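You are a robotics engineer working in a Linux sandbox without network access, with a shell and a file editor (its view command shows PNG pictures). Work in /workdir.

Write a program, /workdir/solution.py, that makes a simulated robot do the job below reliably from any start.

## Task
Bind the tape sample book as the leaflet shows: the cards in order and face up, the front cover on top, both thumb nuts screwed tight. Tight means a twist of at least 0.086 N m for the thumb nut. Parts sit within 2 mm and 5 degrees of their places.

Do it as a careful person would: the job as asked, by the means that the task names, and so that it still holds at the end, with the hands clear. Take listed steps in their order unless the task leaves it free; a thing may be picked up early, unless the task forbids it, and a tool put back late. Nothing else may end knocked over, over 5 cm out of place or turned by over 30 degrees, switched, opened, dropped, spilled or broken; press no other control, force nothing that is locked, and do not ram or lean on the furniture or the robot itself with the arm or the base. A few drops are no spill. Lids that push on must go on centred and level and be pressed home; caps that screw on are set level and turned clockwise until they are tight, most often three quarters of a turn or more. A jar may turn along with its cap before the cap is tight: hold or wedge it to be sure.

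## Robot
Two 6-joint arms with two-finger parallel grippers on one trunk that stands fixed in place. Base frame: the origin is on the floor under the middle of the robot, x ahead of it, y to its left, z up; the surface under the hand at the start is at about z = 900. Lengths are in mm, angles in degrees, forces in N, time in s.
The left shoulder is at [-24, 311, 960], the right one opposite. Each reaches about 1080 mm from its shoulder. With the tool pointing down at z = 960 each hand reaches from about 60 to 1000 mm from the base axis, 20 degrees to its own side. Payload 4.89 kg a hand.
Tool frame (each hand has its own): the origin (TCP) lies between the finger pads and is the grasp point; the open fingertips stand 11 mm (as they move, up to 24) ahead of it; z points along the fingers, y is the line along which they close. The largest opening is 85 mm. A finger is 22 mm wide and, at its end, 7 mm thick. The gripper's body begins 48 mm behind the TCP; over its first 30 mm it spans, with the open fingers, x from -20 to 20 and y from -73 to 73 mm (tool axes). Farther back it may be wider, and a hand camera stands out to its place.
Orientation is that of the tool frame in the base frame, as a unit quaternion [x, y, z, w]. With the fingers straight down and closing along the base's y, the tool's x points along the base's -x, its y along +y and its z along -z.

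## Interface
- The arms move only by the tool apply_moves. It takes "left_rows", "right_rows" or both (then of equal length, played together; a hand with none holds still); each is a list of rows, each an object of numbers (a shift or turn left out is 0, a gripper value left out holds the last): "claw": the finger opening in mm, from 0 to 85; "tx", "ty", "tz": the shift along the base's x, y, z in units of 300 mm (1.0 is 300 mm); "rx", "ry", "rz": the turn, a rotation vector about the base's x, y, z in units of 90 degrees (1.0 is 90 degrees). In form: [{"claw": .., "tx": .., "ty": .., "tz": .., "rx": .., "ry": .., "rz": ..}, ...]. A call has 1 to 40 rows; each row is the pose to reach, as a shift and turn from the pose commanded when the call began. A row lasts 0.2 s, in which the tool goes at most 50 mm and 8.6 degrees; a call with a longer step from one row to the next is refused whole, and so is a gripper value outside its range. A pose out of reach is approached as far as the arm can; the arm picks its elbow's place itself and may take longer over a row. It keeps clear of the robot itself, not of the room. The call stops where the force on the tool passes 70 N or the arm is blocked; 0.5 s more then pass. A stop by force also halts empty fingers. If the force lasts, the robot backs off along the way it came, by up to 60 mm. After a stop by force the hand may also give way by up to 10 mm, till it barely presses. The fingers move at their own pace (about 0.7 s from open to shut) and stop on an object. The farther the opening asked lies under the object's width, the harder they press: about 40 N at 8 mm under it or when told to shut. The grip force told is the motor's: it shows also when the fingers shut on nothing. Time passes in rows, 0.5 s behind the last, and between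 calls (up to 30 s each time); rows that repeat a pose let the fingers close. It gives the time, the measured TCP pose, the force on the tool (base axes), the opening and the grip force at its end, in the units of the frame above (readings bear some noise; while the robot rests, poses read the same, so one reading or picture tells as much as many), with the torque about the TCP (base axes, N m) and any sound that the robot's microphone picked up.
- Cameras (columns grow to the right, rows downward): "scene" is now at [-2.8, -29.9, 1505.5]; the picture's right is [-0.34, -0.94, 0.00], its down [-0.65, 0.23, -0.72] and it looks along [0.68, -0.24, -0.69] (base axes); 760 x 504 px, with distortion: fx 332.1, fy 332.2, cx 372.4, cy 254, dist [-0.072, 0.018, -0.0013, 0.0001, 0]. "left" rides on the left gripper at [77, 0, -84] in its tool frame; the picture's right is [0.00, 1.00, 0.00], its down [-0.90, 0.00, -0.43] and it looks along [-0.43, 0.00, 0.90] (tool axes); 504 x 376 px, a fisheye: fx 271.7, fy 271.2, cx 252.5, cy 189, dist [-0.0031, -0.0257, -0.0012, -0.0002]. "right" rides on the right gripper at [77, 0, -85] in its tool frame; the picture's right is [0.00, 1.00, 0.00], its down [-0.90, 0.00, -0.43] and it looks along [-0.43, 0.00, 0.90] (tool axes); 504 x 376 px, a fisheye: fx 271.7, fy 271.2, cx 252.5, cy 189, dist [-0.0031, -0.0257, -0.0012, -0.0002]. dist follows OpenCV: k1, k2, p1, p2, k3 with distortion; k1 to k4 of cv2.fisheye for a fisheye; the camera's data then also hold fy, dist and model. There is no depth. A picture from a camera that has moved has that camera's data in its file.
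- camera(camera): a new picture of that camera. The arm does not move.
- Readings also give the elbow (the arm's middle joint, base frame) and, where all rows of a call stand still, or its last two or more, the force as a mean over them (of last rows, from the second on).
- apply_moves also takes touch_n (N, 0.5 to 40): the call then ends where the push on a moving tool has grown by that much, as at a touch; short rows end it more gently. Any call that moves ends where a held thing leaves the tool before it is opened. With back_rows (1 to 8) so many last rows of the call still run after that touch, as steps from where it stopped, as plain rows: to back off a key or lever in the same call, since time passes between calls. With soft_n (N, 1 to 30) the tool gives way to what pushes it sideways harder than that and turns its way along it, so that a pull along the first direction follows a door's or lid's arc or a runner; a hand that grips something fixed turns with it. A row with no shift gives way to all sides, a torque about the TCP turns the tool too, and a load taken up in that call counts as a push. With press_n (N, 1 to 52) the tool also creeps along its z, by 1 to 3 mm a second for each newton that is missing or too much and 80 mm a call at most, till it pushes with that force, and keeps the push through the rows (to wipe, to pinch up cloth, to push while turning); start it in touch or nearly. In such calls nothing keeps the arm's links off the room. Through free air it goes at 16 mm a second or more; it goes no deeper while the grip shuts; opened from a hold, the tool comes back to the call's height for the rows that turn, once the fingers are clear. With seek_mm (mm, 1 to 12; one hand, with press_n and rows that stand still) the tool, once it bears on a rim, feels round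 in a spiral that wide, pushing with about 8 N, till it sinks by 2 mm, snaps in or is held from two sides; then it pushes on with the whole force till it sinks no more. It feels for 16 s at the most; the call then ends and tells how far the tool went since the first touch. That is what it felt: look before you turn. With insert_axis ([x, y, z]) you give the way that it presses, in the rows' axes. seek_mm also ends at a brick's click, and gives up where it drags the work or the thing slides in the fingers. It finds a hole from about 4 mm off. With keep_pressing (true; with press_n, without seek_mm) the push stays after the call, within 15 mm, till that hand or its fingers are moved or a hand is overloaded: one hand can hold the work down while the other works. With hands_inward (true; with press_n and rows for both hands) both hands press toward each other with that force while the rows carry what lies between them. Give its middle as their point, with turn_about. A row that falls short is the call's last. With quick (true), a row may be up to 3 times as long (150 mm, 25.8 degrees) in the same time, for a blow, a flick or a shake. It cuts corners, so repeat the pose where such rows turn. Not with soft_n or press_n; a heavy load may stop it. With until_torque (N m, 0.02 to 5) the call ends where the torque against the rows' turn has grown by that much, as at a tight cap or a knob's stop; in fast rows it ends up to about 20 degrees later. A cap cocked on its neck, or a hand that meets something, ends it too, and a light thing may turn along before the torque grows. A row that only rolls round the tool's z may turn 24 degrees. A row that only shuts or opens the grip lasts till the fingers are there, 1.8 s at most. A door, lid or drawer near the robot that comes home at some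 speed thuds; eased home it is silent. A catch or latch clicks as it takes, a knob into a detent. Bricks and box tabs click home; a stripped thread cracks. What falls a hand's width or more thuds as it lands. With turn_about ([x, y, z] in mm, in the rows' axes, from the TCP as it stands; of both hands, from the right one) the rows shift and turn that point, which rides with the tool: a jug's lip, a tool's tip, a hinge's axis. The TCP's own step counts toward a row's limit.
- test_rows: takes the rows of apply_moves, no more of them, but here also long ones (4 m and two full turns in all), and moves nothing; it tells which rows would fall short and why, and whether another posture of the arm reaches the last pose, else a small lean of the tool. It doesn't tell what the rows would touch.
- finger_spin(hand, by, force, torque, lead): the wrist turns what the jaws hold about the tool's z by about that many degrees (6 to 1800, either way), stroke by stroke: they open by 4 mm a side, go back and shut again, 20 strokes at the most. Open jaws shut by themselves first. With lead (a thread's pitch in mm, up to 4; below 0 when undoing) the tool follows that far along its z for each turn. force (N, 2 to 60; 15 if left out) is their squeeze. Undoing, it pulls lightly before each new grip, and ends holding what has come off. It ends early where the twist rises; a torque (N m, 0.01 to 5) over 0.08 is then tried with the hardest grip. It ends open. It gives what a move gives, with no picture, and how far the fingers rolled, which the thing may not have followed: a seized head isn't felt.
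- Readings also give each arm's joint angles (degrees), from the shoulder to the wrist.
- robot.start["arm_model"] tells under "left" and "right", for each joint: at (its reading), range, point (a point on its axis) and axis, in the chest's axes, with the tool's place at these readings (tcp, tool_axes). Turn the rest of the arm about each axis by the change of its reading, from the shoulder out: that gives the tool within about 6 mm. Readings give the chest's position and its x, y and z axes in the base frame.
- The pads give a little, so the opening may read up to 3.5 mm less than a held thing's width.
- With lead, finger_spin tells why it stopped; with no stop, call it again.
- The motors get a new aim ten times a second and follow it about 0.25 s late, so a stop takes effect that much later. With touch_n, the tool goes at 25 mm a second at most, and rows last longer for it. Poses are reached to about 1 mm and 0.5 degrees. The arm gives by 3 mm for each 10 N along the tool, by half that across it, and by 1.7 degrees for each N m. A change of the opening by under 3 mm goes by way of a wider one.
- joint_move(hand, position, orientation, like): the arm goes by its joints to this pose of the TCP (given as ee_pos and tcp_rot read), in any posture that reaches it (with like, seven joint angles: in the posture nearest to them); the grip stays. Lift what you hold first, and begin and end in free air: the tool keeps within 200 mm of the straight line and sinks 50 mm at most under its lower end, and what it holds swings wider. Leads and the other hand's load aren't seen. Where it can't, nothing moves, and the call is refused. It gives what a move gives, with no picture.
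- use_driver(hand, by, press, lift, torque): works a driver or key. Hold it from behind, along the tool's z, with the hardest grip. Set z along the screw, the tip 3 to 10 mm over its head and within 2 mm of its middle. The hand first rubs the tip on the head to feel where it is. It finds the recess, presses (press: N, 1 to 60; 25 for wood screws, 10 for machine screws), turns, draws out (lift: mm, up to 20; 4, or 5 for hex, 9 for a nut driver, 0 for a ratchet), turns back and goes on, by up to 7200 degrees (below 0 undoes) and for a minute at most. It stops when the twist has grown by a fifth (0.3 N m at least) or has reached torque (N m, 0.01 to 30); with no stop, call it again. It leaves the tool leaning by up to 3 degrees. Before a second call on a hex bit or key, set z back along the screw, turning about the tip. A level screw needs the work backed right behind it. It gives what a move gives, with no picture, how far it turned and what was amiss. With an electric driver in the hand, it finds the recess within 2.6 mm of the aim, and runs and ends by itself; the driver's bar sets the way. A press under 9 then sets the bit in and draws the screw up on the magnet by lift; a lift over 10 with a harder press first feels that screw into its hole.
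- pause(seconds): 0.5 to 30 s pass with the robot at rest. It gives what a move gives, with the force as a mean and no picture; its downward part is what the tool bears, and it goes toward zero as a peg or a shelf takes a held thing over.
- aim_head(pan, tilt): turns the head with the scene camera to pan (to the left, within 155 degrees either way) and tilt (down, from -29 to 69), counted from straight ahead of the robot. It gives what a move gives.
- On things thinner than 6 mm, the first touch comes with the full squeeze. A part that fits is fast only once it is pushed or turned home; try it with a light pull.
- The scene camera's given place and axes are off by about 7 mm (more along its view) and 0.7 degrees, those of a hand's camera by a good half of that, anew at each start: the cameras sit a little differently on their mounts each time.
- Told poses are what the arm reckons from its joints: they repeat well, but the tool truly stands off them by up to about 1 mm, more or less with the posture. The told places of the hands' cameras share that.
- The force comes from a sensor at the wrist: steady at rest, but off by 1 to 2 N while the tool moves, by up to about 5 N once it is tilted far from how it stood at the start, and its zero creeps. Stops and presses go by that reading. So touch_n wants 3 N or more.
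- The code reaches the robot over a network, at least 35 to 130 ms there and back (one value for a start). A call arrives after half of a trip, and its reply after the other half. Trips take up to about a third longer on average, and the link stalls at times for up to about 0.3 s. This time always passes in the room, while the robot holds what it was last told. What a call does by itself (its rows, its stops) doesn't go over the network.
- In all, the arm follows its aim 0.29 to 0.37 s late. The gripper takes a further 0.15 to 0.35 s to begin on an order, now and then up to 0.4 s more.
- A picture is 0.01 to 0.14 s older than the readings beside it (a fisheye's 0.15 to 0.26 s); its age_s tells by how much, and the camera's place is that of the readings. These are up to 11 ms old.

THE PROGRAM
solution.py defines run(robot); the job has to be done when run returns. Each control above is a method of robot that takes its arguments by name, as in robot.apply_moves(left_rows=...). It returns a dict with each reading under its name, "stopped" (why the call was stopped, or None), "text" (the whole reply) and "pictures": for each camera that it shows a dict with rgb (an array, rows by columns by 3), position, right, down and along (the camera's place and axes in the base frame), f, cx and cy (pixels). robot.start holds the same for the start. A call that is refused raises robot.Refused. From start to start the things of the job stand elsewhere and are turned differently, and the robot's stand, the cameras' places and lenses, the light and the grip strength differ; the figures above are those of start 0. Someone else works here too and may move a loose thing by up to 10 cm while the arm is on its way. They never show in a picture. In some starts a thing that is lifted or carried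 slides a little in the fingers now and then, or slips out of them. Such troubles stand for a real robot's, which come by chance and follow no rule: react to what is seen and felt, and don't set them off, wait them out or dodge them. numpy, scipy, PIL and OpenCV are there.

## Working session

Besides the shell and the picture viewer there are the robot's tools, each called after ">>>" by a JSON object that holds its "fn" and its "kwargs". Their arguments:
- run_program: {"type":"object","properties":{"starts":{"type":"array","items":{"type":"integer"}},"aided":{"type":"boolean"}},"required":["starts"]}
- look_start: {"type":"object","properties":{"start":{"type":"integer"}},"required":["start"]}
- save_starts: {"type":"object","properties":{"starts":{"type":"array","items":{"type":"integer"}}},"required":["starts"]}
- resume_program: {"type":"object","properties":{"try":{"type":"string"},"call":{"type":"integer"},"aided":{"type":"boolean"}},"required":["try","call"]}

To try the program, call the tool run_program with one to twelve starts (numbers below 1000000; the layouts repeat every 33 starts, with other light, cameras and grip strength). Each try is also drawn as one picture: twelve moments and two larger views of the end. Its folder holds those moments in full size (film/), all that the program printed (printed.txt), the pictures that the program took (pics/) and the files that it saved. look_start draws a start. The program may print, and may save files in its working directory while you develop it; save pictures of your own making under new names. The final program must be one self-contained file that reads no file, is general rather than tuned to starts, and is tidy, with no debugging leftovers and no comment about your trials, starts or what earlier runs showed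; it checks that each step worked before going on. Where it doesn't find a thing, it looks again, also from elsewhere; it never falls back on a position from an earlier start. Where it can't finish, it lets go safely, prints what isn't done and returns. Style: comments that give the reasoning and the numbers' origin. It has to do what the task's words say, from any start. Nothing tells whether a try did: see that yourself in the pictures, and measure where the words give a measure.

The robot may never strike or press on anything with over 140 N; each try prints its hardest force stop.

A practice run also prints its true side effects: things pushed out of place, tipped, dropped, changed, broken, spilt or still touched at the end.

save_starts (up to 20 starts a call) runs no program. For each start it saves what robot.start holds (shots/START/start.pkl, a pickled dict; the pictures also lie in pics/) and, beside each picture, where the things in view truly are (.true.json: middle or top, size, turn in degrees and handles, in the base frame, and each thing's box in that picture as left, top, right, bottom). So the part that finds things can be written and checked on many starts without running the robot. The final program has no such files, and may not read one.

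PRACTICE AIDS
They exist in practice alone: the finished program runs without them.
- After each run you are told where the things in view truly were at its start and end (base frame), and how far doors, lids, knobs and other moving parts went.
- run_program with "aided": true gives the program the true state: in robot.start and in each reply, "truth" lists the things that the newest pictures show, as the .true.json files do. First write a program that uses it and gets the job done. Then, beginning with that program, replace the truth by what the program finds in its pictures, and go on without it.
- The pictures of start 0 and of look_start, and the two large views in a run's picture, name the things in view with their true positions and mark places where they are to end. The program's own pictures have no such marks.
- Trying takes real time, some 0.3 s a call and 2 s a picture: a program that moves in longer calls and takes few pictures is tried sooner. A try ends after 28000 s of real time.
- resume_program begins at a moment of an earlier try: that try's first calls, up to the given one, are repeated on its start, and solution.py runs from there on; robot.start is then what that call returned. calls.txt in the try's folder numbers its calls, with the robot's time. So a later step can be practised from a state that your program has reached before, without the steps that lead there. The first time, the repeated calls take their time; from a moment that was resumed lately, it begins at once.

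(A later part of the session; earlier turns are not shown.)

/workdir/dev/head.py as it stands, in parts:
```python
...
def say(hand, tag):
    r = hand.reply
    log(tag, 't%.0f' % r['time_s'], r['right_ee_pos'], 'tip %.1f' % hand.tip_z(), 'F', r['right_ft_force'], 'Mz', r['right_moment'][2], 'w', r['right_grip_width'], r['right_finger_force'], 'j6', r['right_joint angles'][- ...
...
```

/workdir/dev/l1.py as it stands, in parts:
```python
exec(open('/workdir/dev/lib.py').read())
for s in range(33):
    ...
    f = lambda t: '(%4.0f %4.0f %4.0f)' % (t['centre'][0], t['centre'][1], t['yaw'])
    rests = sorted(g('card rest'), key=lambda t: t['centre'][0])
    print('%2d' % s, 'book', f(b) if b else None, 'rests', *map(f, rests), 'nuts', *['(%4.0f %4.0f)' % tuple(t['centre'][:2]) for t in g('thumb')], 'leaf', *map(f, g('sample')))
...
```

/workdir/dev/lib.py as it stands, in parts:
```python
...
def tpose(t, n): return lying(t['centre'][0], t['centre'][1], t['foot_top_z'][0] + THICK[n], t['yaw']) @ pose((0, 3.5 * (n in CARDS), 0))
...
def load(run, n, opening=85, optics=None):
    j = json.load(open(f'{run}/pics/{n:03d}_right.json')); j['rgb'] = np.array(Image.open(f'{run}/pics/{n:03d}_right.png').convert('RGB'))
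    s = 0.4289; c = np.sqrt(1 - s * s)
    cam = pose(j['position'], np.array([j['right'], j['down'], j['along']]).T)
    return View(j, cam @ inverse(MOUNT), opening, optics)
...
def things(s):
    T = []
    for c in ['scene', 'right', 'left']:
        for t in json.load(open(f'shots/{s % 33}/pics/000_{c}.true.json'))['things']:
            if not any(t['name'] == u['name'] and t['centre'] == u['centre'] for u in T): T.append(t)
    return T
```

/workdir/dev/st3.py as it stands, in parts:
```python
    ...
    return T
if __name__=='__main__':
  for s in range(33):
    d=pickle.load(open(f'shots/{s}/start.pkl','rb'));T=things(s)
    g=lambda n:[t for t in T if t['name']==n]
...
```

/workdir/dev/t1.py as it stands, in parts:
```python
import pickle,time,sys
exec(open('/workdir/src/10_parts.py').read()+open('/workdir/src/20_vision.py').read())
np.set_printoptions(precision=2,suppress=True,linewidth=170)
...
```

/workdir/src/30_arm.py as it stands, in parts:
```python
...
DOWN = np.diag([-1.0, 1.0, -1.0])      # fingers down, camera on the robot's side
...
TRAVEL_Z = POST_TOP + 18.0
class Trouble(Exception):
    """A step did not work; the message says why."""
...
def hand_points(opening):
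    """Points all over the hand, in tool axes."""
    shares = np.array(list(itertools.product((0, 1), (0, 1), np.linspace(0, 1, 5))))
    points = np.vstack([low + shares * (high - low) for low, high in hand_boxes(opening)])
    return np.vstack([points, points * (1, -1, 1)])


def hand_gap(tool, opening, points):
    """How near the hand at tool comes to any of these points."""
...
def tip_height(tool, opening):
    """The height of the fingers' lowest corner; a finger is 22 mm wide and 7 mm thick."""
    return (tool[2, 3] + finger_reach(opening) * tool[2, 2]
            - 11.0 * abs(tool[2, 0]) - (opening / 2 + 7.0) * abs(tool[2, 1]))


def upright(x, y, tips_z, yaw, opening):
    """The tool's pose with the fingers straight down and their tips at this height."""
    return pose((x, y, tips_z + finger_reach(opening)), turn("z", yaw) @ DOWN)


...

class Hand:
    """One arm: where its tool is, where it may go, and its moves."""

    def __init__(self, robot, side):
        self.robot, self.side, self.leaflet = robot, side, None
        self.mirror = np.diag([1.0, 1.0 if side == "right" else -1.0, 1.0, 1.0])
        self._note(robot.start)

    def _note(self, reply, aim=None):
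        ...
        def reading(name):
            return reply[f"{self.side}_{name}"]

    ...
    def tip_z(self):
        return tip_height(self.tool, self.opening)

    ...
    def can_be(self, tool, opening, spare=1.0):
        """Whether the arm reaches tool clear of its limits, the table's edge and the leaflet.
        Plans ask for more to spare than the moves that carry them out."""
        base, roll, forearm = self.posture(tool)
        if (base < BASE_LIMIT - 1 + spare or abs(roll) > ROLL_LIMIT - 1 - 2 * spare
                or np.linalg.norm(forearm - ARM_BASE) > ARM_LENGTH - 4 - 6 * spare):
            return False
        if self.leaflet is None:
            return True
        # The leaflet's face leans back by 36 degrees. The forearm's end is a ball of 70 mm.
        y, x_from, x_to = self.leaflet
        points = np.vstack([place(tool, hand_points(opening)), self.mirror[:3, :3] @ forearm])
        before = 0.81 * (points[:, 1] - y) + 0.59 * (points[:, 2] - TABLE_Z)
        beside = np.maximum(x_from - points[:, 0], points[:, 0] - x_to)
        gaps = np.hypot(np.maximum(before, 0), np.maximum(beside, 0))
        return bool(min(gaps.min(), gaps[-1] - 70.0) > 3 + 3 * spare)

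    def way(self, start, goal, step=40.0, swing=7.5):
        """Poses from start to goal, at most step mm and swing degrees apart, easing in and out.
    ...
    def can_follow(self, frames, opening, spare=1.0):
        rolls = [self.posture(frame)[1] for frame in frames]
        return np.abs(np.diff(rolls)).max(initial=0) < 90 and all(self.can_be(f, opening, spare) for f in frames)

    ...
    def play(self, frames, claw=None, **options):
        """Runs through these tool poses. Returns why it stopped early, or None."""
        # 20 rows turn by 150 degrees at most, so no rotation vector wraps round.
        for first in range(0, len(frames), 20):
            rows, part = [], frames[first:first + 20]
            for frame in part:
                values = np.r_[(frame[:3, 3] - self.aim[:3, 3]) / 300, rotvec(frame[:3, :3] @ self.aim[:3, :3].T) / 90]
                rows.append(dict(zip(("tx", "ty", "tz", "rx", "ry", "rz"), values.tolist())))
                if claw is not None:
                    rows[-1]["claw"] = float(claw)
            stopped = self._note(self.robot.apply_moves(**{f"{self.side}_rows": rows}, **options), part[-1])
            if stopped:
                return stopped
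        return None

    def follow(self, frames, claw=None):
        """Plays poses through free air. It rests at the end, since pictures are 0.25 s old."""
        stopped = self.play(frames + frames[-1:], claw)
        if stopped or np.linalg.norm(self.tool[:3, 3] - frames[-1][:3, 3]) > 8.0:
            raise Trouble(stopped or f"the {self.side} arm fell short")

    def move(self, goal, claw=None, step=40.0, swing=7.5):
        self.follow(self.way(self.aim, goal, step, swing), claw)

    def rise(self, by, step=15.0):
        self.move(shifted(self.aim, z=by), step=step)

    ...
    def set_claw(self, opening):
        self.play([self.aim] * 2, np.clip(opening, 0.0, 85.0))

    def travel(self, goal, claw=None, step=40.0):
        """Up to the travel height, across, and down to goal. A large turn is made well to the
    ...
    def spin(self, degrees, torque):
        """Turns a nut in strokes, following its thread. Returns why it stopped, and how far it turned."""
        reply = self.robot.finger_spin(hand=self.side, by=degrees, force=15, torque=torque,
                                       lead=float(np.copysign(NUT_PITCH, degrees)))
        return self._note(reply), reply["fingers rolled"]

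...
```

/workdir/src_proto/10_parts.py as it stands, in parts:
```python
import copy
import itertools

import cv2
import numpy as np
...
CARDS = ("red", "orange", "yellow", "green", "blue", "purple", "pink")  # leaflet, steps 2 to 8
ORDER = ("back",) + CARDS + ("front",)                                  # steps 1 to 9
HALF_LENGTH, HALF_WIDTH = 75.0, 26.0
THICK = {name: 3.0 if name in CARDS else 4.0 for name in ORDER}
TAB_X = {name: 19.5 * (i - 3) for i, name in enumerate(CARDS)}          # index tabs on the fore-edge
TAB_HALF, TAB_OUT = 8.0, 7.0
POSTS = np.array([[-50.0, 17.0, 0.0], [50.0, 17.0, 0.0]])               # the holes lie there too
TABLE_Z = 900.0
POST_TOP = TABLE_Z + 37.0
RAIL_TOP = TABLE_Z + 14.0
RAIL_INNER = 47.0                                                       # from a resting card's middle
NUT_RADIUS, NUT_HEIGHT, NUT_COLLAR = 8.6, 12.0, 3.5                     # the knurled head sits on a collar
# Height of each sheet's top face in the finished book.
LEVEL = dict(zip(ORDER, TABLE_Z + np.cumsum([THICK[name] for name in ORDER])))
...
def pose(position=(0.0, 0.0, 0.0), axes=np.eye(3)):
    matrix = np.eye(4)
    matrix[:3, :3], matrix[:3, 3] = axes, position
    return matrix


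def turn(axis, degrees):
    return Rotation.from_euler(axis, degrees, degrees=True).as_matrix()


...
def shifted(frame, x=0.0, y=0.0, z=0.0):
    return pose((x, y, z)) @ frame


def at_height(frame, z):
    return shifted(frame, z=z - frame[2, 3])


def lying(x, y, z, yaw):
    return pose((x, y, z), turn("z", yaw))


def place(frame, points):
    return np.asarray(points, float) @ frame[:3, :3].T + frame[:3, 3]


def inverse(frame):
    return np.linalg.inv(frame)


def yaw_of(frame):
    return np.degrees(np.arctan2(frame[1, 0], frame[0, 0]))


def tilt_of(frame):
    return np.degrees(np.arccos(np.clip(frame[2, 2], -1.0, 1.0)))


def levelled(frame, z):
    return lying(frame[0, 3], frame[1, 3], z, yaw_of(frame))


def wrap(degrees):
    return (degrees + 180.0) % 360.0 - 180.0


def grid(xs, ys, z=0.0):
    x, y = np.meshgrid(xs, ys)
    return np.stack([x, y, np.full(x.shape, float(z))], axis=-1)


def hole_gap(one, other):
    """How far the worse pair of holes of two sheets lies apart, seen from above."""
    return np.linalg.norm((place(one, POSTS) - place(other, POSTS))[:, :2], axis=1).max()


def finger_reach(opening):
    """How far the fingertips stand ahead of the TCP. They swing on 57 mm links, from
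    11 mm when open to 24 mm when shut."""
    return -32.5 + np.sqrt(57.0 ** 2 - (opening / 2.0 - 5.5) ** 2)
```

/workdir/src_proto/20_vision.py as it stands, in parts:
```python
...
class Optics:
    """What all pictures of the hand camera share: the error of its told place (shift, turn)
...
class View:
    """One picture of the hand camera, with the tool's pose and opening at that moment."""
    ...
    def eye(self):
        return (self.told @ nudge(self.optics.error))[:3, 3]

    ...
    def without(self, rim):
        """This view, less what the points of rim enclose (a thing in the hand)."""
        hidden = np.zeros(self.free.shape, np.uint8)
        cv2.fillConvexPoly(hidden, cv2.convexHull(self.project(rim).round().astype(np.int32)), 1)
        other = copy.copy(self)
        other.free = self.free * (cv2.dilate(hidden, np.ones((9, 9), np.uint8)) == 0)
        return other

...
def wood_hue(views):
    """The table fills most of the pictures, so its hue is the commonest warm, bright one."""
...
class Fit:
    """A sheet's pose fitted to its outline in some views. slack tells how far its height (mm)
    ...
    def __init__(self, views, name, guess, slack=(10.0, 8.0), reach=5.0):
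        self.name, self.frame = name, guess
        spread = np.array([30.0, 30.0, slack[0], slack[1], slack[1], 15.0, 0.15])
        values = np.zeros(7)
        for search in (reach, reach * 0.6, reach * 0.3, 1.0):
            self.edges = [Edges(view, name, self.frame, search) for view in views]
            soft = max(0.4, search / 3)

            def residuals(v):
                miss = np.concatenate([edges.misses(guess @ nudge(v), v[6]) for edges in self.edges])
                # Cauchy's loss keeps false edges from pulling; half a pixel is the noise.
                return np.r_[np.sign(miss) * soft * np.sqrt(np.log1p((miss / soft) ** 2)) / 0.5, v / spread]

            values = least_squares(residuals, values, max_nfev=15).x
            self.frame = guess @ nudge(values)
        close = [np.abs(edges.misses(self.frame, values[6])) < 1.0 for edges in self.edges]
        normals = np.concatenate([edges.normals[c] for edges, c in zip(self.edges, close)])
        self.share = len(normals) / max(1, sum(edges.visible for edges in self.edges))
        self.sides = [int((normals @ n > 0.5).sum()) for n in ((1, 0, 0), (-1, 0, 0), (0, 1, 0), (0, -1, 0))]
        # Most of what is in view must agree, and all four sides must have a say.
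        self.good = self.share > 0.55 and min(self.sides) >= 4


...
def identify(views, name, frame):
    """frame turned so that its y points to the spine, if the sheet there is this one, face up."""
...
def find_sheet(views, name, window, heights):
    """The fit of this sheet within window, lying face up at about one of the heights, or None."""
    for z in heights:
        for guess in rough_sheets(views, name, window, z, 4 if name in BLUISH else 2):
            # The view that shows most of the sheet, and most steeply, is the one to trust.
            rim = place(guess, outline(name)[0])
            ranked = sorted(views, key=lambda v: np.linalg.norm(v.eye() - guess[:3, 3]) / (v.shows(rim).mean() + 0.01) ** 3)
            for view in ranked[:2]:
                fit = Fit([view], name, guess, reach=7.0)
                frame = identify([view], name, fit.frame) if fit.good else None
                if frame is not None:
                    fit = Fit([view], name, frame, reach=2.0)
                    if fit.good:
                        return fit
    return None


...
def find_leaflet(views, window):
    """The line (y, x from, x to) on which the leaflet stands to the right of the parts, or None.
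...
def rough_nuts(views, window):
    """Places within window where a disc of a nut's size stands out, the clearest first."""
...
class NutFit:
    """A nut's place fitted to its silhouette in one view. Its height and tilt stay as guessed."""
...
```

```bash
cd /workdir && python3 - <<'E'
import re
p='src/30_arm.py'; s=open(p).read()
a=s.index('def upright('); b=s.index('class Hand:')
s=s[:a]+'''def tips_at(x, y, z, opening, yaw, lean=0.0, azimuth=0.0):
    """The tool's pose with the fingertips over (x, y) and their lowest corner at height z. The hand
    is turned from DOWN by yaw; then its wrist leans towards azimuth."""
    axes = turn("z", azimuth) @ turn("y", lean) @ turn("z", yaw - azimuth) @ DOWN
    tool = pose((x, y, z) - finger_reach(opening) * axes[:, 2], axes)
    return shifted(tool, z=z - tip_height(tool, opening))


'''+s[b:]
open(p,'w').write(s)
p='src/10_parts.py'; s=open(p).read()
s=s.replace('import copy\nimport itertools\n','import copy\nimport functools\nimport itertools\n')
s=s.replace('''RAIL_INNER = 47.0                                                       # from a resting card's middle
NUT_RADIUS, NUT_HEIGHT, NUT_COLLAR = 8.6, 12.0, 3.5                     # the knurled head sits on a collar
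''','''NUT_RADIUS, NUT_HEIGHT, NUT_COLLAR = 8.6, 12.0, 4.0                     # the knurled head sits on a collar
NUT_PITCH = 0.8                                                         # of an M5 thread, as on a 5 mm post
''')
s=s.replace('''def turn(axis, degrees):
    return Rotation.from_euler(axis, degrees, degrees=True).as_matrix()
''','''def turn(axis, degrees):
    return cv2.Rodrigues(np.radians(degrees) * np.eye(3)["xyz".index(axis)])[0]
''')
open(p,'w').write(s)
p='src/20_vision.py'; s=open(p).read()
s=s.replace('''        # Most of what is in view must agree, and all four sides must have a say.
        self.good = self.share > 0.55 and min(self.sides) >= 4
''','''        # Most of what is in view must agree. Three sides fix the place; with all four, it is this sheet whole.
        self.good = self.share > 0.55 and min(max(self.sides[:2]), *self.sides[2:]) >= 4
        self.whole = self.good and min(self.sides) >= 4
''')
s=s.replace('frame = identify([view], name, fit.frame) if fit.good else None','frame = identify([view], name, fit.frame) if fit.whole else None')
s=s.replace('''                    if fit.good:
                        return fit''','''                    if fit.whole:
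                        return fit.frame''')
s=s.replace('"""The fit of this sheet within window','"""The pose of this sheet within window')
s=s.replace('''            if fit.good:
                sightings''','''            if fit.whole:
                sightings''')
s=s.replace('    return None\n\n\n\n# ---','    return None\n\n\n# ---')
open(p,'w').write(s)
E
cat > src/40_plan.py <<'E'


# --------------------------------------------------------------------------
# Plans: how to take hold of things. Obstacles are clouds of points.
# --------------------------------------------------------------------------
CARRY_Z = TRAVEL_Z + 10.0       # of a carried sheet's top face; the fingertips are 4 to 10 mm under it
NUT_OPENING = 32.0              # 7 mm to spare on each side of a nut
NUT_TIPS = 4.0                  # the fingertips hold a nut this far above its underside, by its head


def sheet_points(name, frame):
    body = grid(np.linspace(-HALF_LENGTH, HALF_LENGTH, 26), np.linspace(-HALF_WIDTH, HALF_WIDTH, 8)).reshape(-1, 3)
    tab = [(TAB_X[name] + x, -HALF_WIDTH - TAB_OUT, 0) for x in (-TAB_HALF, 0, TAB_HALF) if name in CARDS]
    return place(frame, np.vstack([body, *tab]))


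def rail_points(frame):
    """The rest's two rails under a card that lies on it: 10 mm wide, and as long as the cards' spacing."""
    points = place(frame, grid((-57.0, -47.0, 47.0, 57.0), np.linspace(-44.0, 44.0, 12)).reshape(-1, 3))
    points[:, 2] = RAIL_TOP
    return points


def nut_points(frame):
    return place(frame, [turn("z", angle) @ (NUT_RADIUS, 0, NUT_HEIGHT) for angle in range(0, 360, 30)])


def fingers_fit(tool, opening, obstacles):
    """Whether the hand keeps off the table, and 3 mm aside of the obstacles. Fingertips may
    graze the top of a thing, as they must to pick a card off it."""
    return tip_height(tool, opening) > TABLE_Z - 0.8 and hand_gap(tool, opening, obstacles - (0, 0, 4.0)) > 3.0


class Grip:
    """The fingers take a sheet by its long edges. flip tells at which end the camera is, pitch
    (degrees) how the hand leans along the sheet and along (mm) where the pads hold it. They
    reach 3 mm and more under it, or, where it lies flat on something, just to its underside."""

    def __init__(self, name, flip, pitch, along, shallow):
        axes = turn("y", pitch) @ turn("z", 0 if flip else 180) @ DOWN
        depth = THICK[name] + (0.5 if shallow else 3.0 + abs(pitch) / 12)
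        # A leaning pad crosses the sheet's edge with one corner; lower is that corner's side.
        lower, slope, sunk = np.sign(pitch) or 1.0, np.tan(np.radians(abs(pitch))), depth - THICK[name] / 2
        half = (min(sunk / (slope + 1e-9), 22.0 * np.cos(np.radians(pitch))) + sunk * slope) / 2
        # The pad must bear on 10 mm of the edge, and clear the index tab or bear squarely on it.
        from_tab = abs(along - TAB_X.get(name, 999))
        on_tab = from_tab <= max(half - 5.0, 3.0)
        self.sound = half > 5.0 and (on_tab or from_tab >= TAB_HALF + half + 3.0)
        self.width = 2 * HALF_WIDTH + TAB_OUT * on_tab
        self.opening = self.width + 16.0
        corner = np.array([along + lower * (half - sunk * slope), -TAB_OUT / 2 * on_tab, -depth])
        tip = corner - lower * 11.0 * turn("y", pitch)[:, 0]
        self.tool = pose(tip - finger_reach(self.width - 2) * axes[:, 2], axes)      # in the sheet's frame
        self.cost = abs(pitch) + abs(along) / 3 + 3 * on_tab + 2 * flip + 60 * shallow


@functools.lru_cache(maxsize=None)
def grips(name):
    """All sound grips on a sheet, the plainest first."""
    choices = itertools.product((0, 1), range(-36, 37, 3), range(-30, 31, 3), (False, True))
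    return sorted((grip for grip in itertools.starmap(functools.partial(Grip, name), choices) if grip.sound),
                  key=lambda grip: grip.cost)


def usable_grips(hand, name, frame, obstacles, spare=1.0):
    """The grips with which the hand can pick up a sheet at frame, the plainest first."""
    for grip in grips(name):
        tool = frame @ grip.tool
        if (all(hand.can_be(t, grip.opening, spare) for t in (tool, at_height(frame, CARRY_Z) @ grip.tool))
                and all(fingers_fit(tool, opening, obstacles) for opening in (grip.width, grip.opening))):
            yield grip


def serves(hand, grip, name, book, spare=1.0):
    """Whether a sheet in this grip can be brought down on the book."""
    low, high = (at_height(book, z) @ grip.tool for z in (LEVEL[name] + 3.0, CARRY_Z))
    camera_z = place(low, (77.0, 0.0, -85.0))[2]
    return camera_z > RAIL_TOP + 40.0 and hand.can_be(low, grip.opening, spare) and hand.can_be(high, grip.opening, spare)


def plan_rake(hand, frame, distance, obstacles):
    """Tool poses between which two fingertips, 60 mm apart, draw a card sideways to the robot's left.
    A hand that leans that way reaches nearer to the shoulder than one that grips."""
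    left = frame[:3, 1] * np.sign(frame[1, 1])
    azimuth = np.degrees(np.arctan2(left[1], left[0]))
    for lean in range(25, 51, 5):
        # The fingers' leading edge starts 10 mm short of the card; the camera is on the upper side.
        x, y, z = frame[:3, 3] - left * (HALF_WIDTH + 10.0 + 11.0 * np.cos(np.radians(lean)))
        start = tips_at(x, y, max(z - 6.0, TABLE_Z), 60.0, azimuth, lean, azimuth)
        end = shifted(start, *(left[:2] * (distance + 7.0)))
        if (all(hand.can_be(tool, 60.0) for tool in (start, end, shifted(start, z=TRAVEL_Z - z + 6.0)))
                and fingers_fit(start, 60.0, obstacles)):
            return start, end
    return None


def plan_slide(hand, book, obstacles, suits):
    """The shortest slide of the book to a pose that suits: the tool's pose at its start and its
    end, and the book's pose then. It keeps 8 mm from the obstacles, and right of their leftmost
    one, beyond which the table ends."""
    def clear(frame):
        outside = np.abs(place(inverse(frame), obstacles)[:, :2]) - (HALF_LENGTH, HALF_WIDTH + TAB_OUT)
        return outside.max(axis=1).min() > 8.0

    shifts = itertools.product(range(-40, 41, 20), range(-20, 161, 20), range(-90, 91, 15))
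    for dx, dy, dyaw in sorted(shifts, key=lambda s: np.hypot(s[0], s[1]) + abs(s[2]))[1:]:
        path = [shifted(book @ lying(0, 0, 0, t * dyaw), t * dx, t * dy) for t in np.linspace(0, 1, 9)]
        if sheet_points("back", path[-1])[:, 1].max() > obstacles[:, 1].max() + 25.0 or not all(map(clear, path[2:])):
            continue
        for flip in (180.0, 0.0):
            tools = [tips_at(*frame[:2, 3], TABLE_Z + 0.5, 2 * HALF_WIDTH, yaw_of(frame) + flip) for frame in path]
            if hand.can_follow(tools, 76.0) and fingers_fit(tools[0], 76.0, obstacles) and suits(path[-1]):
                return tools[0], tools[-1], path[-1]
    return None


def strokes(hand, x, y):
    """Ways to stand for turning a nut at (x, y): the hand's first yaw, and its poses over a stroke.
    finger_spin rolls clockwise from there by about 120 degrees; 150 are kept free."""
    for yaw in sorted(range(-180, 180, 15), key=lambda yaw: abs(yaw - 60)):
        tools = [tips_at(x, y, LEVEL["front"] + NUT_TIPS, 2 * NUT_RADIUS, yaw - a) for a in range(-15, 151, 15)]
        if hand.can_follow(tools, NUT_OPENING):
            yield yaw, tools


def plan_hold(right, left, book, post, spare=1.0):
    """Where the left fingertips press on the cover while the right hand turns the nut on this
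    post, and the right hand's first yaw. The robot doesn't keep its hands apart, so the plan
    keeps 20 mm between them, on the way in too."""
    other_nut = nut_points(shifted(book @ pose(post * (-1, 1, 1)), z=4.0))
    ways = None
    for along, lean, roll, azimuth, across in itertools.product(
            (58, 42, 26), (35, 40), (180, 90, -90), (90, 105, 75, 120, 60, 135, 150), (-10, 0, 10)):
        tool = tips_at(*place(book, (-np.sign(post[0]) * along, across, 0)), 0.0, azimuth + roll, lean, azimuth)
        if not left.can_be(shifted(tool, z=20.0), 0.0, spare) or hand_gap(tool, 0.0, other_nut) < 6.0:
            continue
        if ways is None:
            ways = list(strokes(right, *place(book, post)[:2]))
        if not ways:
            return None
        # Of the right hand's ways, the one whose camera stays farthest from the left hand.
        body = place(tool, (0, 0, -90))
        yaw, tools = max(ways, key=lambda way: min(np.linalg.norm(place(t, (77, 0, -85)) - body) for t in way[1]))
        swept = np.vstack([place(t, hand_points(NUT_OPENING)) for t in tools])
        approach = [tool] + [shifted(tool, z=20.0) @ pose((0, 0, -back)) for back in (0, 40, 80, 120)]
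        if all(hand_gap(t, 0.0, swept) > 17.0 + 3 * spare for t in approach) and left.can_follow(approach, 0.0, spare):
            return tool, yaw
    return None
E
cat > src/50_job.py <<'E'


# --------------------------------------------------------------------------
# The job
# --------------------------------------------------------------------------
# The part of the table that the right arm can work on (x from, x to, y from, y to).
WORK_AREA = (220.0, 1020.0, -640.0, -20.0)
SURVEY_LINES = (-300.0, -190.0, -400.0)        # the y of a survey, and of those that follow if it fails
LEFT_PARK = pose((350.0, 330.0, 1180.0), DOWN)
ATTEMPTS = 7
# Where a part is tried next (mm) if it stands on a post's tip. The tips lead in from 1.5 mm off.
SEARCH = [(0.0, 0.0), (0.0, 0.0)] + [1.7 * turn("z", angle)[:2, 0] for angle in (0, 180, 60, 240, 120, 300)]
# Tight is 0.086 N m. Three times that leaves room for the sensor, and is far under the 2 N m
# or so at which a brass M5 thread strips.
TWIST = 0.26


class Binder:
    def __init__(self, robot):
        self.robot, self.optics = robot, Optics()
        self.right, self.left = Hand(robot, "right"), Hand(robot, "left")
        self.top, self.book = "back", None      # the book's uppermost sheet, and its pose
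        self.loose = {}                         # where each unbound sheet was last seen
        self.nuts = []                          # likewise for the nuts
        self.rails = np.zeros((0, 3))
        self.bumps = []                         # fingertip places at which this step met something
        self.homes = {}                         # where each sheet was first picked up
        self.returns = []                       # tool poses at which the thing in the hand can be put down

    def obstacles(self, without=None):
        sheets = {**self.loose, self.top: self.book}
        clouds = [sheet_points(name, frame) for name, frame in sheets.items() if name != without]
        if without != self.top:
            clouds += [place(at_height(self.book, z), POSTS) for z in np.arange(POST_TOP, TABLE_Z, -8.0)]
        return np.vstack([self.rails, *clouds, *self.bumps, *map(nut_points, self.nuts)])

    # ---- looking ---------------------------------------------------------
    def look(self):
        picture = self.robot.camera(camera="right")["pictures"]["right"]
        return View(picture, self.right.tool, self.right.opening, self.optics)

    def survey(self, y):
        """Four pictures along the table from 315 mm above it; each covers about 280 mm."""
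        views = []
        for x, lean in ((370, 0), (520, 0), (680, 0), (820, -10)):
            self.right.travel(pose((x, y, 1130), turn("y", lean) @ DOWN), claw=85)
            views.append(self.look())
        return views

    def heights(self, name):
        """Where a sheet's top face may be: in the book, or on a rest, the table or the posts."""
        if name == self.top:
            return [LEVEL[name]]
        return [z + THICK[name] for z in (RAIL_TOP, TABLE_Z, POST_TOP - 8.0)]

    def search(self, name):
        for y in SURVEY_LINES:
            frame = find_sheet(self.survey(y), name, WORK_AREA, self.heights(name))
            if frame is not None:
                return frame
        raise Trouble(f"the {name} sheet is nowhere to be seen face up")

    def settled(self, view, name, frame):
        """A sheet that seems about level and at a height where it can lie is taken to lie just so."""
        z = min(self.heights(name)[:2] + [LEVEL[name]], key=lambda z: abs(z - frame[2, 3]))
        if name != self.top and (tilt_of(frame) > 3.0 or abs(z - frame[2, 3]) > 3.0):
            return frame
        return levelled(Fit([view], name, levelled(frame, z), slack=(2.0, 1.0), reach=3.0).frame, z)

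    def sight(self, name, frame, grip=None):
        """A sheet's pose from a close look; it was last seen at frame. With a grip, the look is from
        right above that grip, so that the camera's errors are the same as for the sheet in the hand."""
        for wider in (False, True, None):
            if wider is None:
                break
            tools = (shifted(frame @ g.tool, z=35.0) for g in ([grip] if grip else []) + grips(name))
            tool = next((tool for tool in tools if self.right.can_be(tool, 85.0)), None)
            if tool is not None:
                self.right.travel(tool, claw=85)
                view = self.look()
                fit = Fit([view], name, frame, slack=(5.0, 4.0), reach=7.0)
                if fit.whole:
                    return self.settled(view, name, fit.frame)
            elif wider:
                return frame
            if not wider:
                frame = self.search(name)
        raise Trouble(f"the {name} sheet can't be made out from close by")

    def sight_book(self, grip=None):
        self.book = self.sight(self.top, self.book, grip)

    def nut_guesses(self, views):
        """Likely places of loose nuts: not on a sheet, and not at the leaflet."""
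        y_from = WORK_AREA[2] if self.right.leaflet is None else self.right.leaflet[0] + 25.0
        taken = np.vstack([self.rails, *(sheet_points(n, f) for n, f in {**self.loose, self.top: self.book}.items())])
        guesses = rough_nuts(views, (*WORK_AREA[:2], y_from, self.rails[:, 1].max() + 50.0))
        return [g for g in guesses if np.linalg.norm(taken[:, :2] - g[:2, 3], axis=1).min() > NUT_RADIUS - 2]

    def sight_nut(self, guess, yaw, reach):
        """The nut near guess, seen from straight above with the hand at this yaw, or None."""
        x, y, z = guess[:3, 3] + turn("z", yaw) @ (65.0, 0.0, 0.0)
        self.right.travel(tips_at(x, y, max(TRAVEL_Z, z + 35.0), 85.0, yaw), claw=85)
        view = self.look()
        near = [at_height(g, z) for g in rough_nuts([view], (*guess[0, 3] + (-30, 30), *guess[1, 3] + (-30, 30)))[:1]]
        fits = [NutFit(view, g, reach) for g in [guess] + near * (z < TABLE_Z + 1)]
        best = max(fits, key=lambda fit: fit.share * fit.good)
        return best.frame if best.good else None

    # ---- getting ready -----------------------------------------------------
    def prepare(self):
        """Finds everything, and the camera's error. The left hand starts over the work and makes way."""
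        self.left.move(at_height(LEFT_PARK, self.left.aim[2, 3]), claw=0)
        self.right.move(at_height(self.right.aim, max(self.right.aim[2, 3], 1200.0)))
        self.right.move(pose((420, -300, 1200), DOWN))
        views, sheets = [], {}
        for y in SURVEY_LINES:
            views = self.survey(y)
            self.optics.wood = wood_hue(views)
            self.right.leaflet = self.right.leaflet or find_leaflet(views, WORK_AREA)
            for name in ORDER:
                frame = find_sheet(views, name, WORK_AREA, self.heights(name)[:2])
                if frame is not None:
                    sheets[name] = frame
            if len(sheets) == len(ORDER) and self.right.leaflet:
                break
        else:
            raise Trouble("not seen: " + (", ".join(name for name in ORDER if name not in sheets) or "the leaflet"))
        for yaw in (0, -90, 90):
            self.right.travel(pose((*sheets["back"][:2, 3], 1020), turn("z", yaw) @ DOWN))
            views.append(self.look())
        # The survey tells a rest's height from the table's, 14 mm lower, but no more than that.
        for name, frame in sheets.items():
            sheets[name] = levelled(frame, min(self.heights(name)[:2], key=lambda z: abs(z - frame[2, 3] - 3.0)))
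        if calibrate(self.optics, views, sheets) > 0.6:
            raise Trouble("the pictures don't agree with each other")
        for name, frame in sheets.items():
            sheets[name] = levelled(Fit(views, name, frame, slack=(0.5, 0.3), reach=9.0).frame, frame[2, 3])
        self.book, self.loose = sheets.pop("back"), sheets
        self.rails = np.vstack([rail_points(frame) for frame in sheets.values() if frame[2, 3] > RAIL_TOP])
        self.nuts = self.nut_guesses(views)[:2]

    # ---- handling ----------------------------------------------------------
    def close_on(self, tool, opening, width, what):
        """Goes down round a thing and grips it, 8 mm under its width for the full squeeze."""
        hand = self.right
        hand.travel(shifted(tool, z=16.0), claw=opening)
        if hand.lower(tool, step=2.5) > 2.0:
            self.bumps.append(place(hand.tool, [(0, side * (opening / 2 + 4), finger_reach(opening)) for side in (-1, 1)]))
            raise Trouble(f"a finger met something beside {what}")
        hand.set_claw(width - 8.0)
        if not self.holds(width):
            raise Trouble(f"the fingers closed to {hand.opening} mm, which isn't {what}")

    def holds(self, width):
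        """The pads give, so the opening reads up to 3.5 mm less than the width."""
        return -3.5 < self.right.opening - width < 2.5

    def put_down(self):
        """Sets what the hand holds down where it came from; failing that, right where it is."""
        hand = self.right
        for tool in self.returns:
            try:
                hand.travel(shifted(tool, z=20.0), step=30.0)
                break
            except (Trouble, self.robot.Refused):
                continue
        hand.lower(shifted(hand.aim, z=TABLE_Z - hand.tip_z()), step=2.0)

    def let_go(self):
        """Leaves both hands empty and above the work, from wherever a step broke off."""
        hand = self.right
        self.lift_left_hand()
        if self.returns and hand.opening > self.held_width - 5.0:
            self.put_down()
        self.returns = []
        if hand.tip_z() < TRAVEL_Z - 1.0:
            hand.set_claw(hand.opening + 14.0)
            hand.rise(TRAVEL_Z - hand.tip_z())

    def lift_left_hand(self):
        """Up, back along its own axis as it came, and home."""
        hand = self.left
        if hand.tool[1, 3] < LEFT_PARK[1, 3] - 50.0:
            hand.rise(20.0)
            hand.move(hand.aim @ pose((0, 0, -120.0)))
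            hand.move(LEFT_PARK)

    def slide_book(self, suits):
        """Slides the book over the table to where the arms can work on it."""
        hand = self.right
        self.sight_book()
        plan = plan_slide(hand, self.book, self.obstacles(without=self.top), suits)
        if plan is None:
            raise Trouble("the book lies out of the arms' reach")
        start, end, book = plan
        hand.travel(shifted(start, z=40.0), claw=76.0)
        if hand.lower(start, step=2.5) > 2.0:
            raise Trouble("a finger met something beside the book")
        hand.set_claw(2 * HALF_WIDTH - 4.0)
        hand.move(end, step=10.0, swing=4.0)
        hand.set_claw(76.0)
        self.book = book
        self.sight_book()

    # ---- sheets ------------------------------------------------------------
    def rake(self, name, distance):
        """Draws a card along its rest towards the robot's left, and first any card in its way."""
        hand, frame = self.right, self.loose[name]
        side = np.sign(frame[1, 1])
        for other in list(self.loose):
            x, y, _ = place(inverse(frame), self.loose[other][:3, 3])
            # 85 mm from middle to middle leave room for a finger between two cards.
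            if other != name and abs(x) < 100.0 and 0.0 < side * y < distance + 80.0:
                self.rake(other, distance + 85.0 - side * y)
        plan = plan_rake(hand, frame, distance, self.obstacles(without=name))
        if plan is None:
            raise Trouble(f"the {name} sheet lies out of the arm's reach")
        start, end = plan
        hand.travel(shifted(start, z=16.0), claw=60.0)
        if hand.lower(start, step=2.5) > 2.0:
            raise Trouble(f"a finger met something beside the {name} sheet")
        hand.move(end, step=6.0)
        self.loose[name] = shifted(frame, *(side * distance * frame[:2, 1]))

    def choose_grip(self, name):
        """The grip for taking a sheet to the book. Where there is none, moves either and returns None."""
        hand, frame, obstacles = self.right, self.loose[name], self.obstacles(without=name)
        usable = usable_grips(hand, name, frame, obstacles)
        plainest = next(usable, None)
        if plainest is None:
            for distance in range(30, 121, 10):
                moved = shifted(frame, *(np.sign(frame[1, 1]) * distance * frame[:2, 1]))
                if next(usable_grips(hand, name, moved, self.rails, spare=2.5), None):
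                    return self.rake(name, distance)
            raise Trouble(f"the {name} sheet lies out of the arm's reach")
        # Rather than lean much more than it must, the hand turns the book out of its wrist's dead angle.
        fair = [plainest, *itertools.takewhile(lambda grip: grip.cost < plainest.cost + 12, usable)]
        grip = next((grip for grip in fair if serves(hand, grip, name, self.book)), None)
        if grip is None:
            self.slide_book(lambda book: any(serves(hand, grip, name, book, spare=3.0) for grip in fair[:8]))
        return grip

    def in_hand(self, name, held, view):
        """Where the held sheet is in the tool's axes; it may have slid since held was measured."""
        fit = Fit([view], name, view.tool @ held, slack=(3.0, 3.0), reach=7.0)
        if not (fit.good and self.holds(self.held_width)):
            raise Trouble(f"the {name} sheet isn't in the hand as it should be")
        return inverse(view.tool) @ fit.frame

    def check_book(self, view):
        """With a part in the hand: is the book still where it was seen?"""
        fit = Fit([view], self.top, self.book, slack=(1.0, 0.5), reach=6.0)
        if not fit.good or hole_gap(fit.frame, self.book) > 3.5:
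            raise Trouble("the book isn't where it was")

    def thread(self, name, held):
        """Brings the holes of the held sheet over the posts and lowers it onto them."""
        hand = self.right
        for offset in SEARCH:
            goal = shifted(at_height(self.book, POST_TOP + THICK[name] + 4.0), *offset)
            for _ in range(3):
                hand.travel(goal @ inverse(held), step=15.0)
                held = self.in_hand(name, held, self.look())
                if hole_gap(hand.tool @ held, goal) < 0.8:
                    break
            # 10 mm down, the holes are 6 mm on the posts. A sheet that stands on one post tips instead.
            if hand.lower(shifted(hand.aim, z=-10.0), step=1.0, force=3.0) < 2.0:
                held = self.in_hand(name, held, self.look())
                if tilt_of(hand.tool @ held) < 3.0:
                    return
            hand.rise(POST_TOP + 8.0 - hand.tip_z())
        raise Trouble(f"the {name} sheet doesn't go onto the posts")

    def transfer(self, name, grip):
        """Takes a sheet from where it lies to the book."""
        hand, frame = self.right, self.loose[name]
        self.close_on(frame @ grip.tool, grip.opening, grip.width, f"the {name} sheet")
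        held = inverse(hand.tool) @ frame
        self.returns = [place_ @ grip.tool for place_ in (self.homes.setdefault(name, frame), frame)]
        self.held_width = grip.width
        # From right above, the sheet would hide the book. So it stops 80 mm aside for a look.
        asides = (at_height(self.book @ pose((0, y, 0)), CARRY_Z) @ grip.tool for y in (-80.0, 80.0))
        hand.travel(max(asides, key=lambda tool: (hand.can_be(tool, grip.width), tool[1, 3])), step=30.0)
        view = self.look()
        held = self.in_hand(name, held, view)
        self.check_book(view.without(sheet_points(name, hand.tool @ held)))
        self.thread(name, held)
        # The fingertips stop just over the stack, clear of its tabs; the sheet slides down the rest.
        hand.lower(shifted(hand.aim, z=LEVEL[self.top] + 1.2 - hand.tip_z()), step=2.5, force=5.0)
        self.returns = []
        hand.set_claw(grip.opening)
        self.loose[name] = at_height(self.book, LEVEL[name])

    def press_home(self, frame):
        """A sheet that hangs askew on the posts is pushed down between them."""
        hand = self.right
        tools = (tips_at(*place(frame, (0, 10, 0))[:2], LEVEL[self.top], 0.0, yaw_of(frame) + flip) for flip in (180, 0, 90))
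        tool = next((tool for tool in tools if hand.can_be(tool, 0.0)), None)
        if tool is None:
            raise Trouble("the book lies out of the arm's reach")
        hand.travel(shifted(tool, z=TRAVEL_Z - LEVEL[self.top]), claw=0.0)
        hand.lower(tool, step=2.0, force=8.0)
        hand.rise(TRAVEL_Z - hand.tip_z())

    def on_posts(self, frame):
        return hole_gap(frame, self.book) < 3.0 and frame[2, 3] < POST_TOP

    def bind(self, name):
        """Returns True once a picture shows this sheet lying flat on the book."""
        grip = None
        if not self.on_posts(self.loose[name]):
            grip = self.choose_grip(name)
            if grip is None:
                return False
            # A sheet that has fallen onto the book hides it; then the look on the way must do.
            if np.linalg.norm(self.loose[name][:2, 3] - self.book[:2, 3]) > 110.0:
                self.sight_book(grip)
            before = self.loose[name]
            self.loose[name] = self.sight(name, before, grip)
            if hole_gap(self.loose[name], before) > 8.0 or not serves(self.right, grip, name, self.book, spare=0.0):
                return False
            self.transfer(name, grip)
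        frame = self.loose[name] = self.sight(name, self.loose[name], grip)
        if not self.on_posts(frame):
            return False
        if frame[2, 3] > LEVEL[name] + 3.0 or tilt_of(frame) > 3.0:
            self.press_home(frame)
            self.loose[name] = at_height(self.book, LEVEL[name])
            return False
        self.top, self.book = name, levelled(self.loose.pop(name), LEVEL[name])
        return True

    # ---- nuts --------------------------------------------------------------
    def nut_on(self, post, yaw):
        """The nut on this post as a close look shows it, or None."""
        guess = at_height(self.book @ pose(post), LEVEL["front"] + 2.5)
        nut = self.sight_nut(guess, yaw, reach=3.0)
        return nut if nut is not None and np.linalg.norm(nut[:2, 3] - guess[:2, 3]) < 3.5 else None

    def nut_grip(self, nut):
        """The tool's pose for picking a nut off the table, with room for the fingers, or None."""
        self.nuts = [other for other in self.nuts if np.linalg.norm(other[:2, 3] - nut[:2, 3]) > 1.5 * NUT_RADIUS]
        obstacles = self.obstacles()
        for lean, yaw in itertools.product((0.0,), sorted(range(-90, 91, 15), key=abs)):
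            tool = tips_at(*nut[:2, 3], TABLE_Z + NUT_TIPS, 2 * NUT_RADIUS, yaw, lean)
            if self.right.can_be(shifted(tool, z=60.0), 85.0) and self.right.can_be(tool, NUT_OPENING) \
                    and fingers_fit(tool, NUT_OPENING, obstacles):
                return tool
        return None

    def pick_nut(self):
        """Finds a loose nut and grips it. Returns its pose in the tool's axes."""
        for y in SURVEY_LINES:
            guesses = self.nut_guesses(self.survey(y))
            self.nuts = guesses[:2]
            for guess in guesses[:3]:
                tool = self.nut_grip(guess)
                nut = None if tool is None else self.sight_nut(guess, yaw_of(tool @ pose(axes=DOWN)), reach=5.0)
                tool = None if nut is None else self.nut_grip(nut)
                if tool is not None:
                    self.close_on(tool, NUT_OPENING, 2 * NUT_RADIUS, "a nut")
                    self.returns, self.held_width = [tool], 2 * NUT_RADIUS
                    return inverse(tool) @ nut
        raise Trouble("no loose nut is to be seen within reach")

    def seat_nut(self, post, held, yaw):
        """Sets the held nut on a post. On its thread it stands 3.6 mm lower than on its tip."""
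        hand = self.right
        x, y, _ = place(self.book, post)
        hand.travel(tips_at(x, y, POST_TOP + 30.0, hand.opening, yaw), step=30.0)
        view = self.look()
        self.check_book(view)
        fit = NutFit(view, hand.tool @ held, reach=4.0)
        slid = (inverse(hand.tool) @ fit.frame)[0, 3] - held[0, 3] if fit.good else 0.0
        if abs(slid) > 2.0 or not self.holds(2 * NUT_RADIUS):
            raise Trouble("the nut has slid in the fingers")
        for dx, dy in SEARCH[1:]:
            above = tips_at(x + dx, y + dy, POST_TOP + NUT_TIPS + 3.0, 2 * NUT_RADIUS, yaw)
            hand.move(above, step=10.0)
            short = hand.lower(shifted(above, z=-10.0), step=1.0)
            if 1.5 < short < 5.2 and self.holds(2 * NUT_RADIUS):
                return
            hand.move(above)
        raise Trouble("the nut doesn't go onto the post")

    def start_nut(self, post):
        """Returns True once a picture shows a nut on this post. Two turns secure it, and are few
        enough not to reach the cover, where the book would turn along."""
        self.sight_book()
        yaw, _ = next(strokes(self.right, *place(self.book, post)[:2]), (None, None))
        if yaw is None:
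            self.slide_book(lambda book: any(strokes(self.right, *place(book, post)[:2])))
            return False
        if self.nut_on(post, 0.0) is not None:
            return True
        self.seat_nut(post, self.pick_nut(), yaw)
        self.returns = []
        self.right.spin(720.0, TWIST)
        return False

    def hold_book(self, tool):
        """Presses the left fingertips on the cover. 4 mm past the touch make about 9 N."""
        hand = self.left
        above = shifted(tool, z=20.0)
        hand.move(above @ pose((0, 0, -120.0)), claw=0.0)
        hand.move(above, step=25.0)
        hand.move(shifted(tool, z=7.0), step=8.0)
        if not 1.5 < hand.lower(shifted(tool, z=-5.0), step=1.0) < 9.0:
            raise Trouble("the left hand doesn't feel the cover where it should be")
        hand.move(shifted(hand.aim, z=-4.0), step=2.0)

    def measure_twist(self):
        """Grips the nut and turns it on by degrees until the wrist reads TWIST. Returns the reading."""
        hand = self.right
        hand.set_claw(0.0)
        hand.rest()
        zero, tool, twist = hand.moment[2], hand.aim, 0.0
        for degrees in np.arange(1.0, 12.0):
            hand.play([tool @ lying(0, 0, 0, degrees)] * 3)
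            twist = hand.moment[2] - zero
            if twist > TWIST:
                break
        hand.set_claw(NUT_OPENING)
        return twist

    def tighten(self, post):
        """Returns True once the nut on this post has been measured to be tight."""
        hand = self.right
        self.sight_book()
        plan = plan_hold(hand, self.left, self.book, post)
        if plan is None:
            self.slide_book(lambda book: plan_hold(hand, self.left, book, post, spare=2.5) is not None)
            return False
        hold, yaw = plan
        nut = self.nut_on(post, 0.0)
        if nut is None:
            raise Trouble("the nut isn't on its post")
        tool = tips_at(*nut[:2, 3], LEVEL["front"] + NUT_TIPS + 2.0, 2 * NUT_RADIUS, yaw)
        hand.travel(shifted(tool, z=18.0), claw=NUT_OPENING)
        if hand.lower(tool, step=2.5) > 2.0:
            raise Trouble("a finger met something beside the nut")
        self.hold_book(hold)
        # The whole thread takes six turns. The hand sinks with the nut, and is set back each time.
        for _ in range(3):
            stopped, _ = hand.spin(900.0, TWIST)
            hand.move(tool, claw=NUT_OPENING)
            if stopped:
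                break
        twist = self.measure_twist()
        print(f"The nut bears a twist of {twist:.2f} N m.")
        self.let_go()
        return twist > 0.75 * TWIST

    # ---- the whole ---------------------------------------------------------
    def persist(self, step, *arguments):
        """Repeats a step, from a fresh look each time, until it has seen its own success."""
        self.bumps = []
        for _ in range(ATTEMPTS):
            try:
                if step(*arguments):
                    return True
            except (Trouble, self.robot.Refused) as trouble:
                print(f"Trying again: {trouble}")
                self.let_go()
        return False

    def withdraw(self):
        self.let_go()
        self.right.move(at_height(self.right.aim, max(self.right.aim[2, 3], 1080.0)))


def run(robot):
    job = Binder(robot)
    steps = [("find the parts", lambda: job.prepare() or True)]
    steps += [(f"put on the {name} sheet", job.bind, name) for name in ORDER[1:]]
    steps += [(f"start nut {i + 1}", job.start_nut, post) for i, post in enumerate(POSTS)]
    steps += [(f"tighten nut {i + 1}", job.tighten, post) for i, post in enumerate(POSTS)]
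    try:
        while steps and job.persist(*steps[0][1:]):
            steps.pop(0)
        job.withdraw()
    except (Trouble, robot.Refused) as trouble:
        print(f"The hands could not be cleared: {trouble}")
    print("Not done: " + ", ".join(step[0] for step in steps) if steps else "The book is bound and both nuts are tight.")
E
cat > dev/wrap.py <<'E'


# ======================= dev tracing (not part of the final program) =======================
import sys, pickle, time as _time
LOG = open('log.txt', 'w')
np.set_printoptions(precision=2, suppress=True, linewidth=200)
def log(*a): print(*a, file=LOG, flush=True)
def _who():
    f, names = sys._getframe(2), []
    while f:
        n = f.f_code.co_name
        if n not in ('play', 'follow', 'run', '_run', 'persist', '<lambda>', '__init__', 'call') and f.f_code.co_filename == _who.__code__.co_filename: names.append(n)
        f = f.f_back
    return '<'.join(names[:4])
def _truth(r):
    T = r.get('truth')
    return (T['things'] if isinstance(T, dict) else T) or []
class Spy:
    def __init__(self, robot):
        self.r, self.start, self.Refused, self.n = robot, robot.start, robot.Refused, 0
        self.seen, self.views = {}, []
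    def __getattr__(self, name):
        fn = getattr(self.r, name)
        def call(**kw):
            self.n += 1
            try: r = fn(**kw)
            except self.Refused as e:
                log(self.n, name, _who(), 'REFUSED', e); raise
            side = 'left' if 'left_rows' in kw else 'right'
            if name == 'camera':
                p = r['pictures']['right']
                self.views.append(dict(n=self.n, p=r['right_ee_pos'], q=r['right_tcp_rot'], w=r['right_grip_width'], truth=_truth(r), pic={k: v for k, v in p.items() if k != 'rgb'}, who=_who()))
                pickle.dump(self.views, open('views.pkl', 'wb'))
                log(self.n, 'camera', _who(), len(self.views) - 1)
            else:
                extra = [(k, r[k]) for k in r if 'sound' in k or 'heard' in k or k in ('fingers rolled', 'strokes')]
                log(self.n, 't%.0f' % r['time_s'], side[0].upper(), name[:5], _who(), r[side + '_ee_pos'], 'F', r[side + '_ft_force'], 'Mz', r[side + '_moment'][2], 'w', r[side + '_grip_width'],
                    'j', r[side + '_joint angles'][0], r[side + '_joint angles'][-1], 'STOP ' + r['stopped'][:100] if r['stopped'] else '', extra or '')
            for t in _truth(r):
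                key = t['name'] if t['name'] not in ('thumb nut', 'card rest') else (t['name'], tuple(np.round(np.array(t['centre']) / 4)))
                v = np.r_[t['centre'], t['yaw'] if t['name'] != 'thumb nut' else 0, t['tilt']]
                if name == 'camera' and (key not in self.seen or np.abs(wrap(v - self.seen[key])).max() > 2.5):
                    log('      TRUE', t['name'], t['centre'], t['yaw'], t['tilt']); self.seen[key] = v
            return r
        return call
def _trace(cls, text):
    init = cls.__init__
    def traced(self, *a, **k):
        init(self, *a, **k)
        who = sys._getframe(1).f_code.co_name
        if who not in ('find_sheet', 'calibrate', 'prepare'): log('     ', cls.__name__, who, text(self))
    cls.__init__ = traced
_trace(Fit, lambda f: '%s %s yaw %.2f tilt %.2f share %.2f %s' % (f.name, f.frame[:3, 3].round(2), yaw_of(f.frame), tilt_of(f.frame), f.share, f.sides))
_trace(NutFit, lambda f: '%s share %.2f %s' % (f.frame[:3, 3].round(2), f.share, f.good))
_calibrate = calibrate
def calibrate(o, v, s):
    m = _calibrate(o, v, s); log('   CAL', m, o.error, {n: f[2, 3] for n, f in s.items()}); pickle.dump((o.error, o.wood), open('optics.pkl', 'wb')); return m
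_persist = Binder.persist
def _p(self, step, *a):
    log('STEP', getattr(step, '__name__', ''), *a); r = _persist(self, step, *a)
    pickle.dump({k: v for k, v in self.__dict__.items() if k in ('top', 'book', 'loose', 'nuts', 'rails', 'homes')} | dict(leaflet=self.right.leaflet), open('state_%d.pkl' % self.robot.n, 'wb'))
    return r
Binder.persist = _p
_print = print
def print(*a, **k):
    _print(*a, **k)
    if 'file' not in k: _print('PRINT', *a, file=LOG, flush=True)
_run = run
def run(robot): _run(Spy(robot))
E
cat > dev/plan.py <<'E'
exec(open('/workdir/dev/lib.py').read())
import time
def layout(s):
    T = things(s); g = lambda n: [t for t in T if t['name'].startswith(n)]
    S = {n: tpose(g(n)[0], n) for n in ORDER if g(n)}
    S['back'] = at_height(S['back'], 904)
    near = sorted(g('card rest'), key=lambda t: t['centre'][0])[0]
    far = lying(max(near['centre'][0] + 351, S['back'][0, 3] + 190), near['centre'][1], 0, 180)
    for rest, names in ((lying(*near['centre'][:2], 0, near['yaw']), ('blue', 'red', 'pink', 'yellow')), (far, ('green', 'front', 'orange', 'purple'))):
        known = [n for n in names if n in S]
        if rest is far and known: rest = S[known[0]] @ pose((0, 132 - 88 * names.index(known[0]), 0))
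        for i, n in enumerate(names):
            if n not in S: S[n] = at_height(rest @ pose((0, -132 + 88 * i, 0)), RAIL_TOP + THICK[n])
    y = near['centre'][1] - 185 if not g('sample') else g('sample')[0]['centre'][1] + 104
    x = g('sample')[0]['centre'][0] if g('sample') else 600
    return S, [lying(*t['centre'][:2], 900, 0) for t in g('thumb')], (y, x - 216, x + 216)
class Fake:
    class Refused(Exception): pass
    def __init__(self, s):
        self.start = pickle.load(open(f'shots/{s}/start.pkl', 'rb'))
def make(s):
    job = Binder(Fake(s)); S, nuts, leaf = layout(s)
    job.book = S.pop('back'); job.loose = S; job.nuts = nuts; job.right.leaflet = leaf
    job.rails = np.vstack([rail_points(f) for f in S.values()])
    return job
if __name__ == '__main__':
  for s in range(33):
    job = make(s); out = []; t0 = time.time()
    def slide(suits):
        plan = plan_slide(job.right, job.book, job.obstacles(without=job.top), suits)
        if plan is None: raise Trouble('no slide')
        out.append('SLIDE%s %.0f' % ((plan[2] - job.book)[:2, 3].round(), wrap(yaw_of(plan[2]) - yaw_of(job.book)))); job.book = plan[2]
    job.slide_book = slide
    job.right.travel = lambda *a, **k: out.append('RAKE'); job.right.lower = lambda *a, **k: 0; job.right.move = lambda *a, **k: None
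    try:
        for n in ORDER[1:]:
            for i in range(3):
                g = job.choose_grip(n)
                if g: break
            out.append('%s:%.0f' % (n[0], g.cost)); job.loose.pop(n); job.top = n; job.book = at_height(job.book, LEVEL[n])
        job.nuts = []
        for post in POSTS:
            p = plan_hold(job.right, job.left, job.book, post)
            if p is None:
                slide(lambda b: plan_hold(job.right, job.left, b, post, spare=2.5) is not None); p = plan_hold(job.right, job.left, job.book, post)
            t = p[0]; c = place(inverse(job.book), place(t, (0, 0, 24)))
            out.append('H%s az%.0f l%.0f cam%.0f y%d' % (c[:2].round(), np.degrees(np.arctan2(-t[1, 2], -t[0, 2])), 180 - tilt_of(t), t[2, 0] * 10, p[1]))
    except Trouble as e: out.append('FAIL %s' % e)
    print(s, '%.0fs' % (time.time() - t0), *out)
E
python3 dev/plan.py
```

```text
Still running in the background as job /tmp/bash_jobs.1000/eb233d16cb90 (pid 3127).
```

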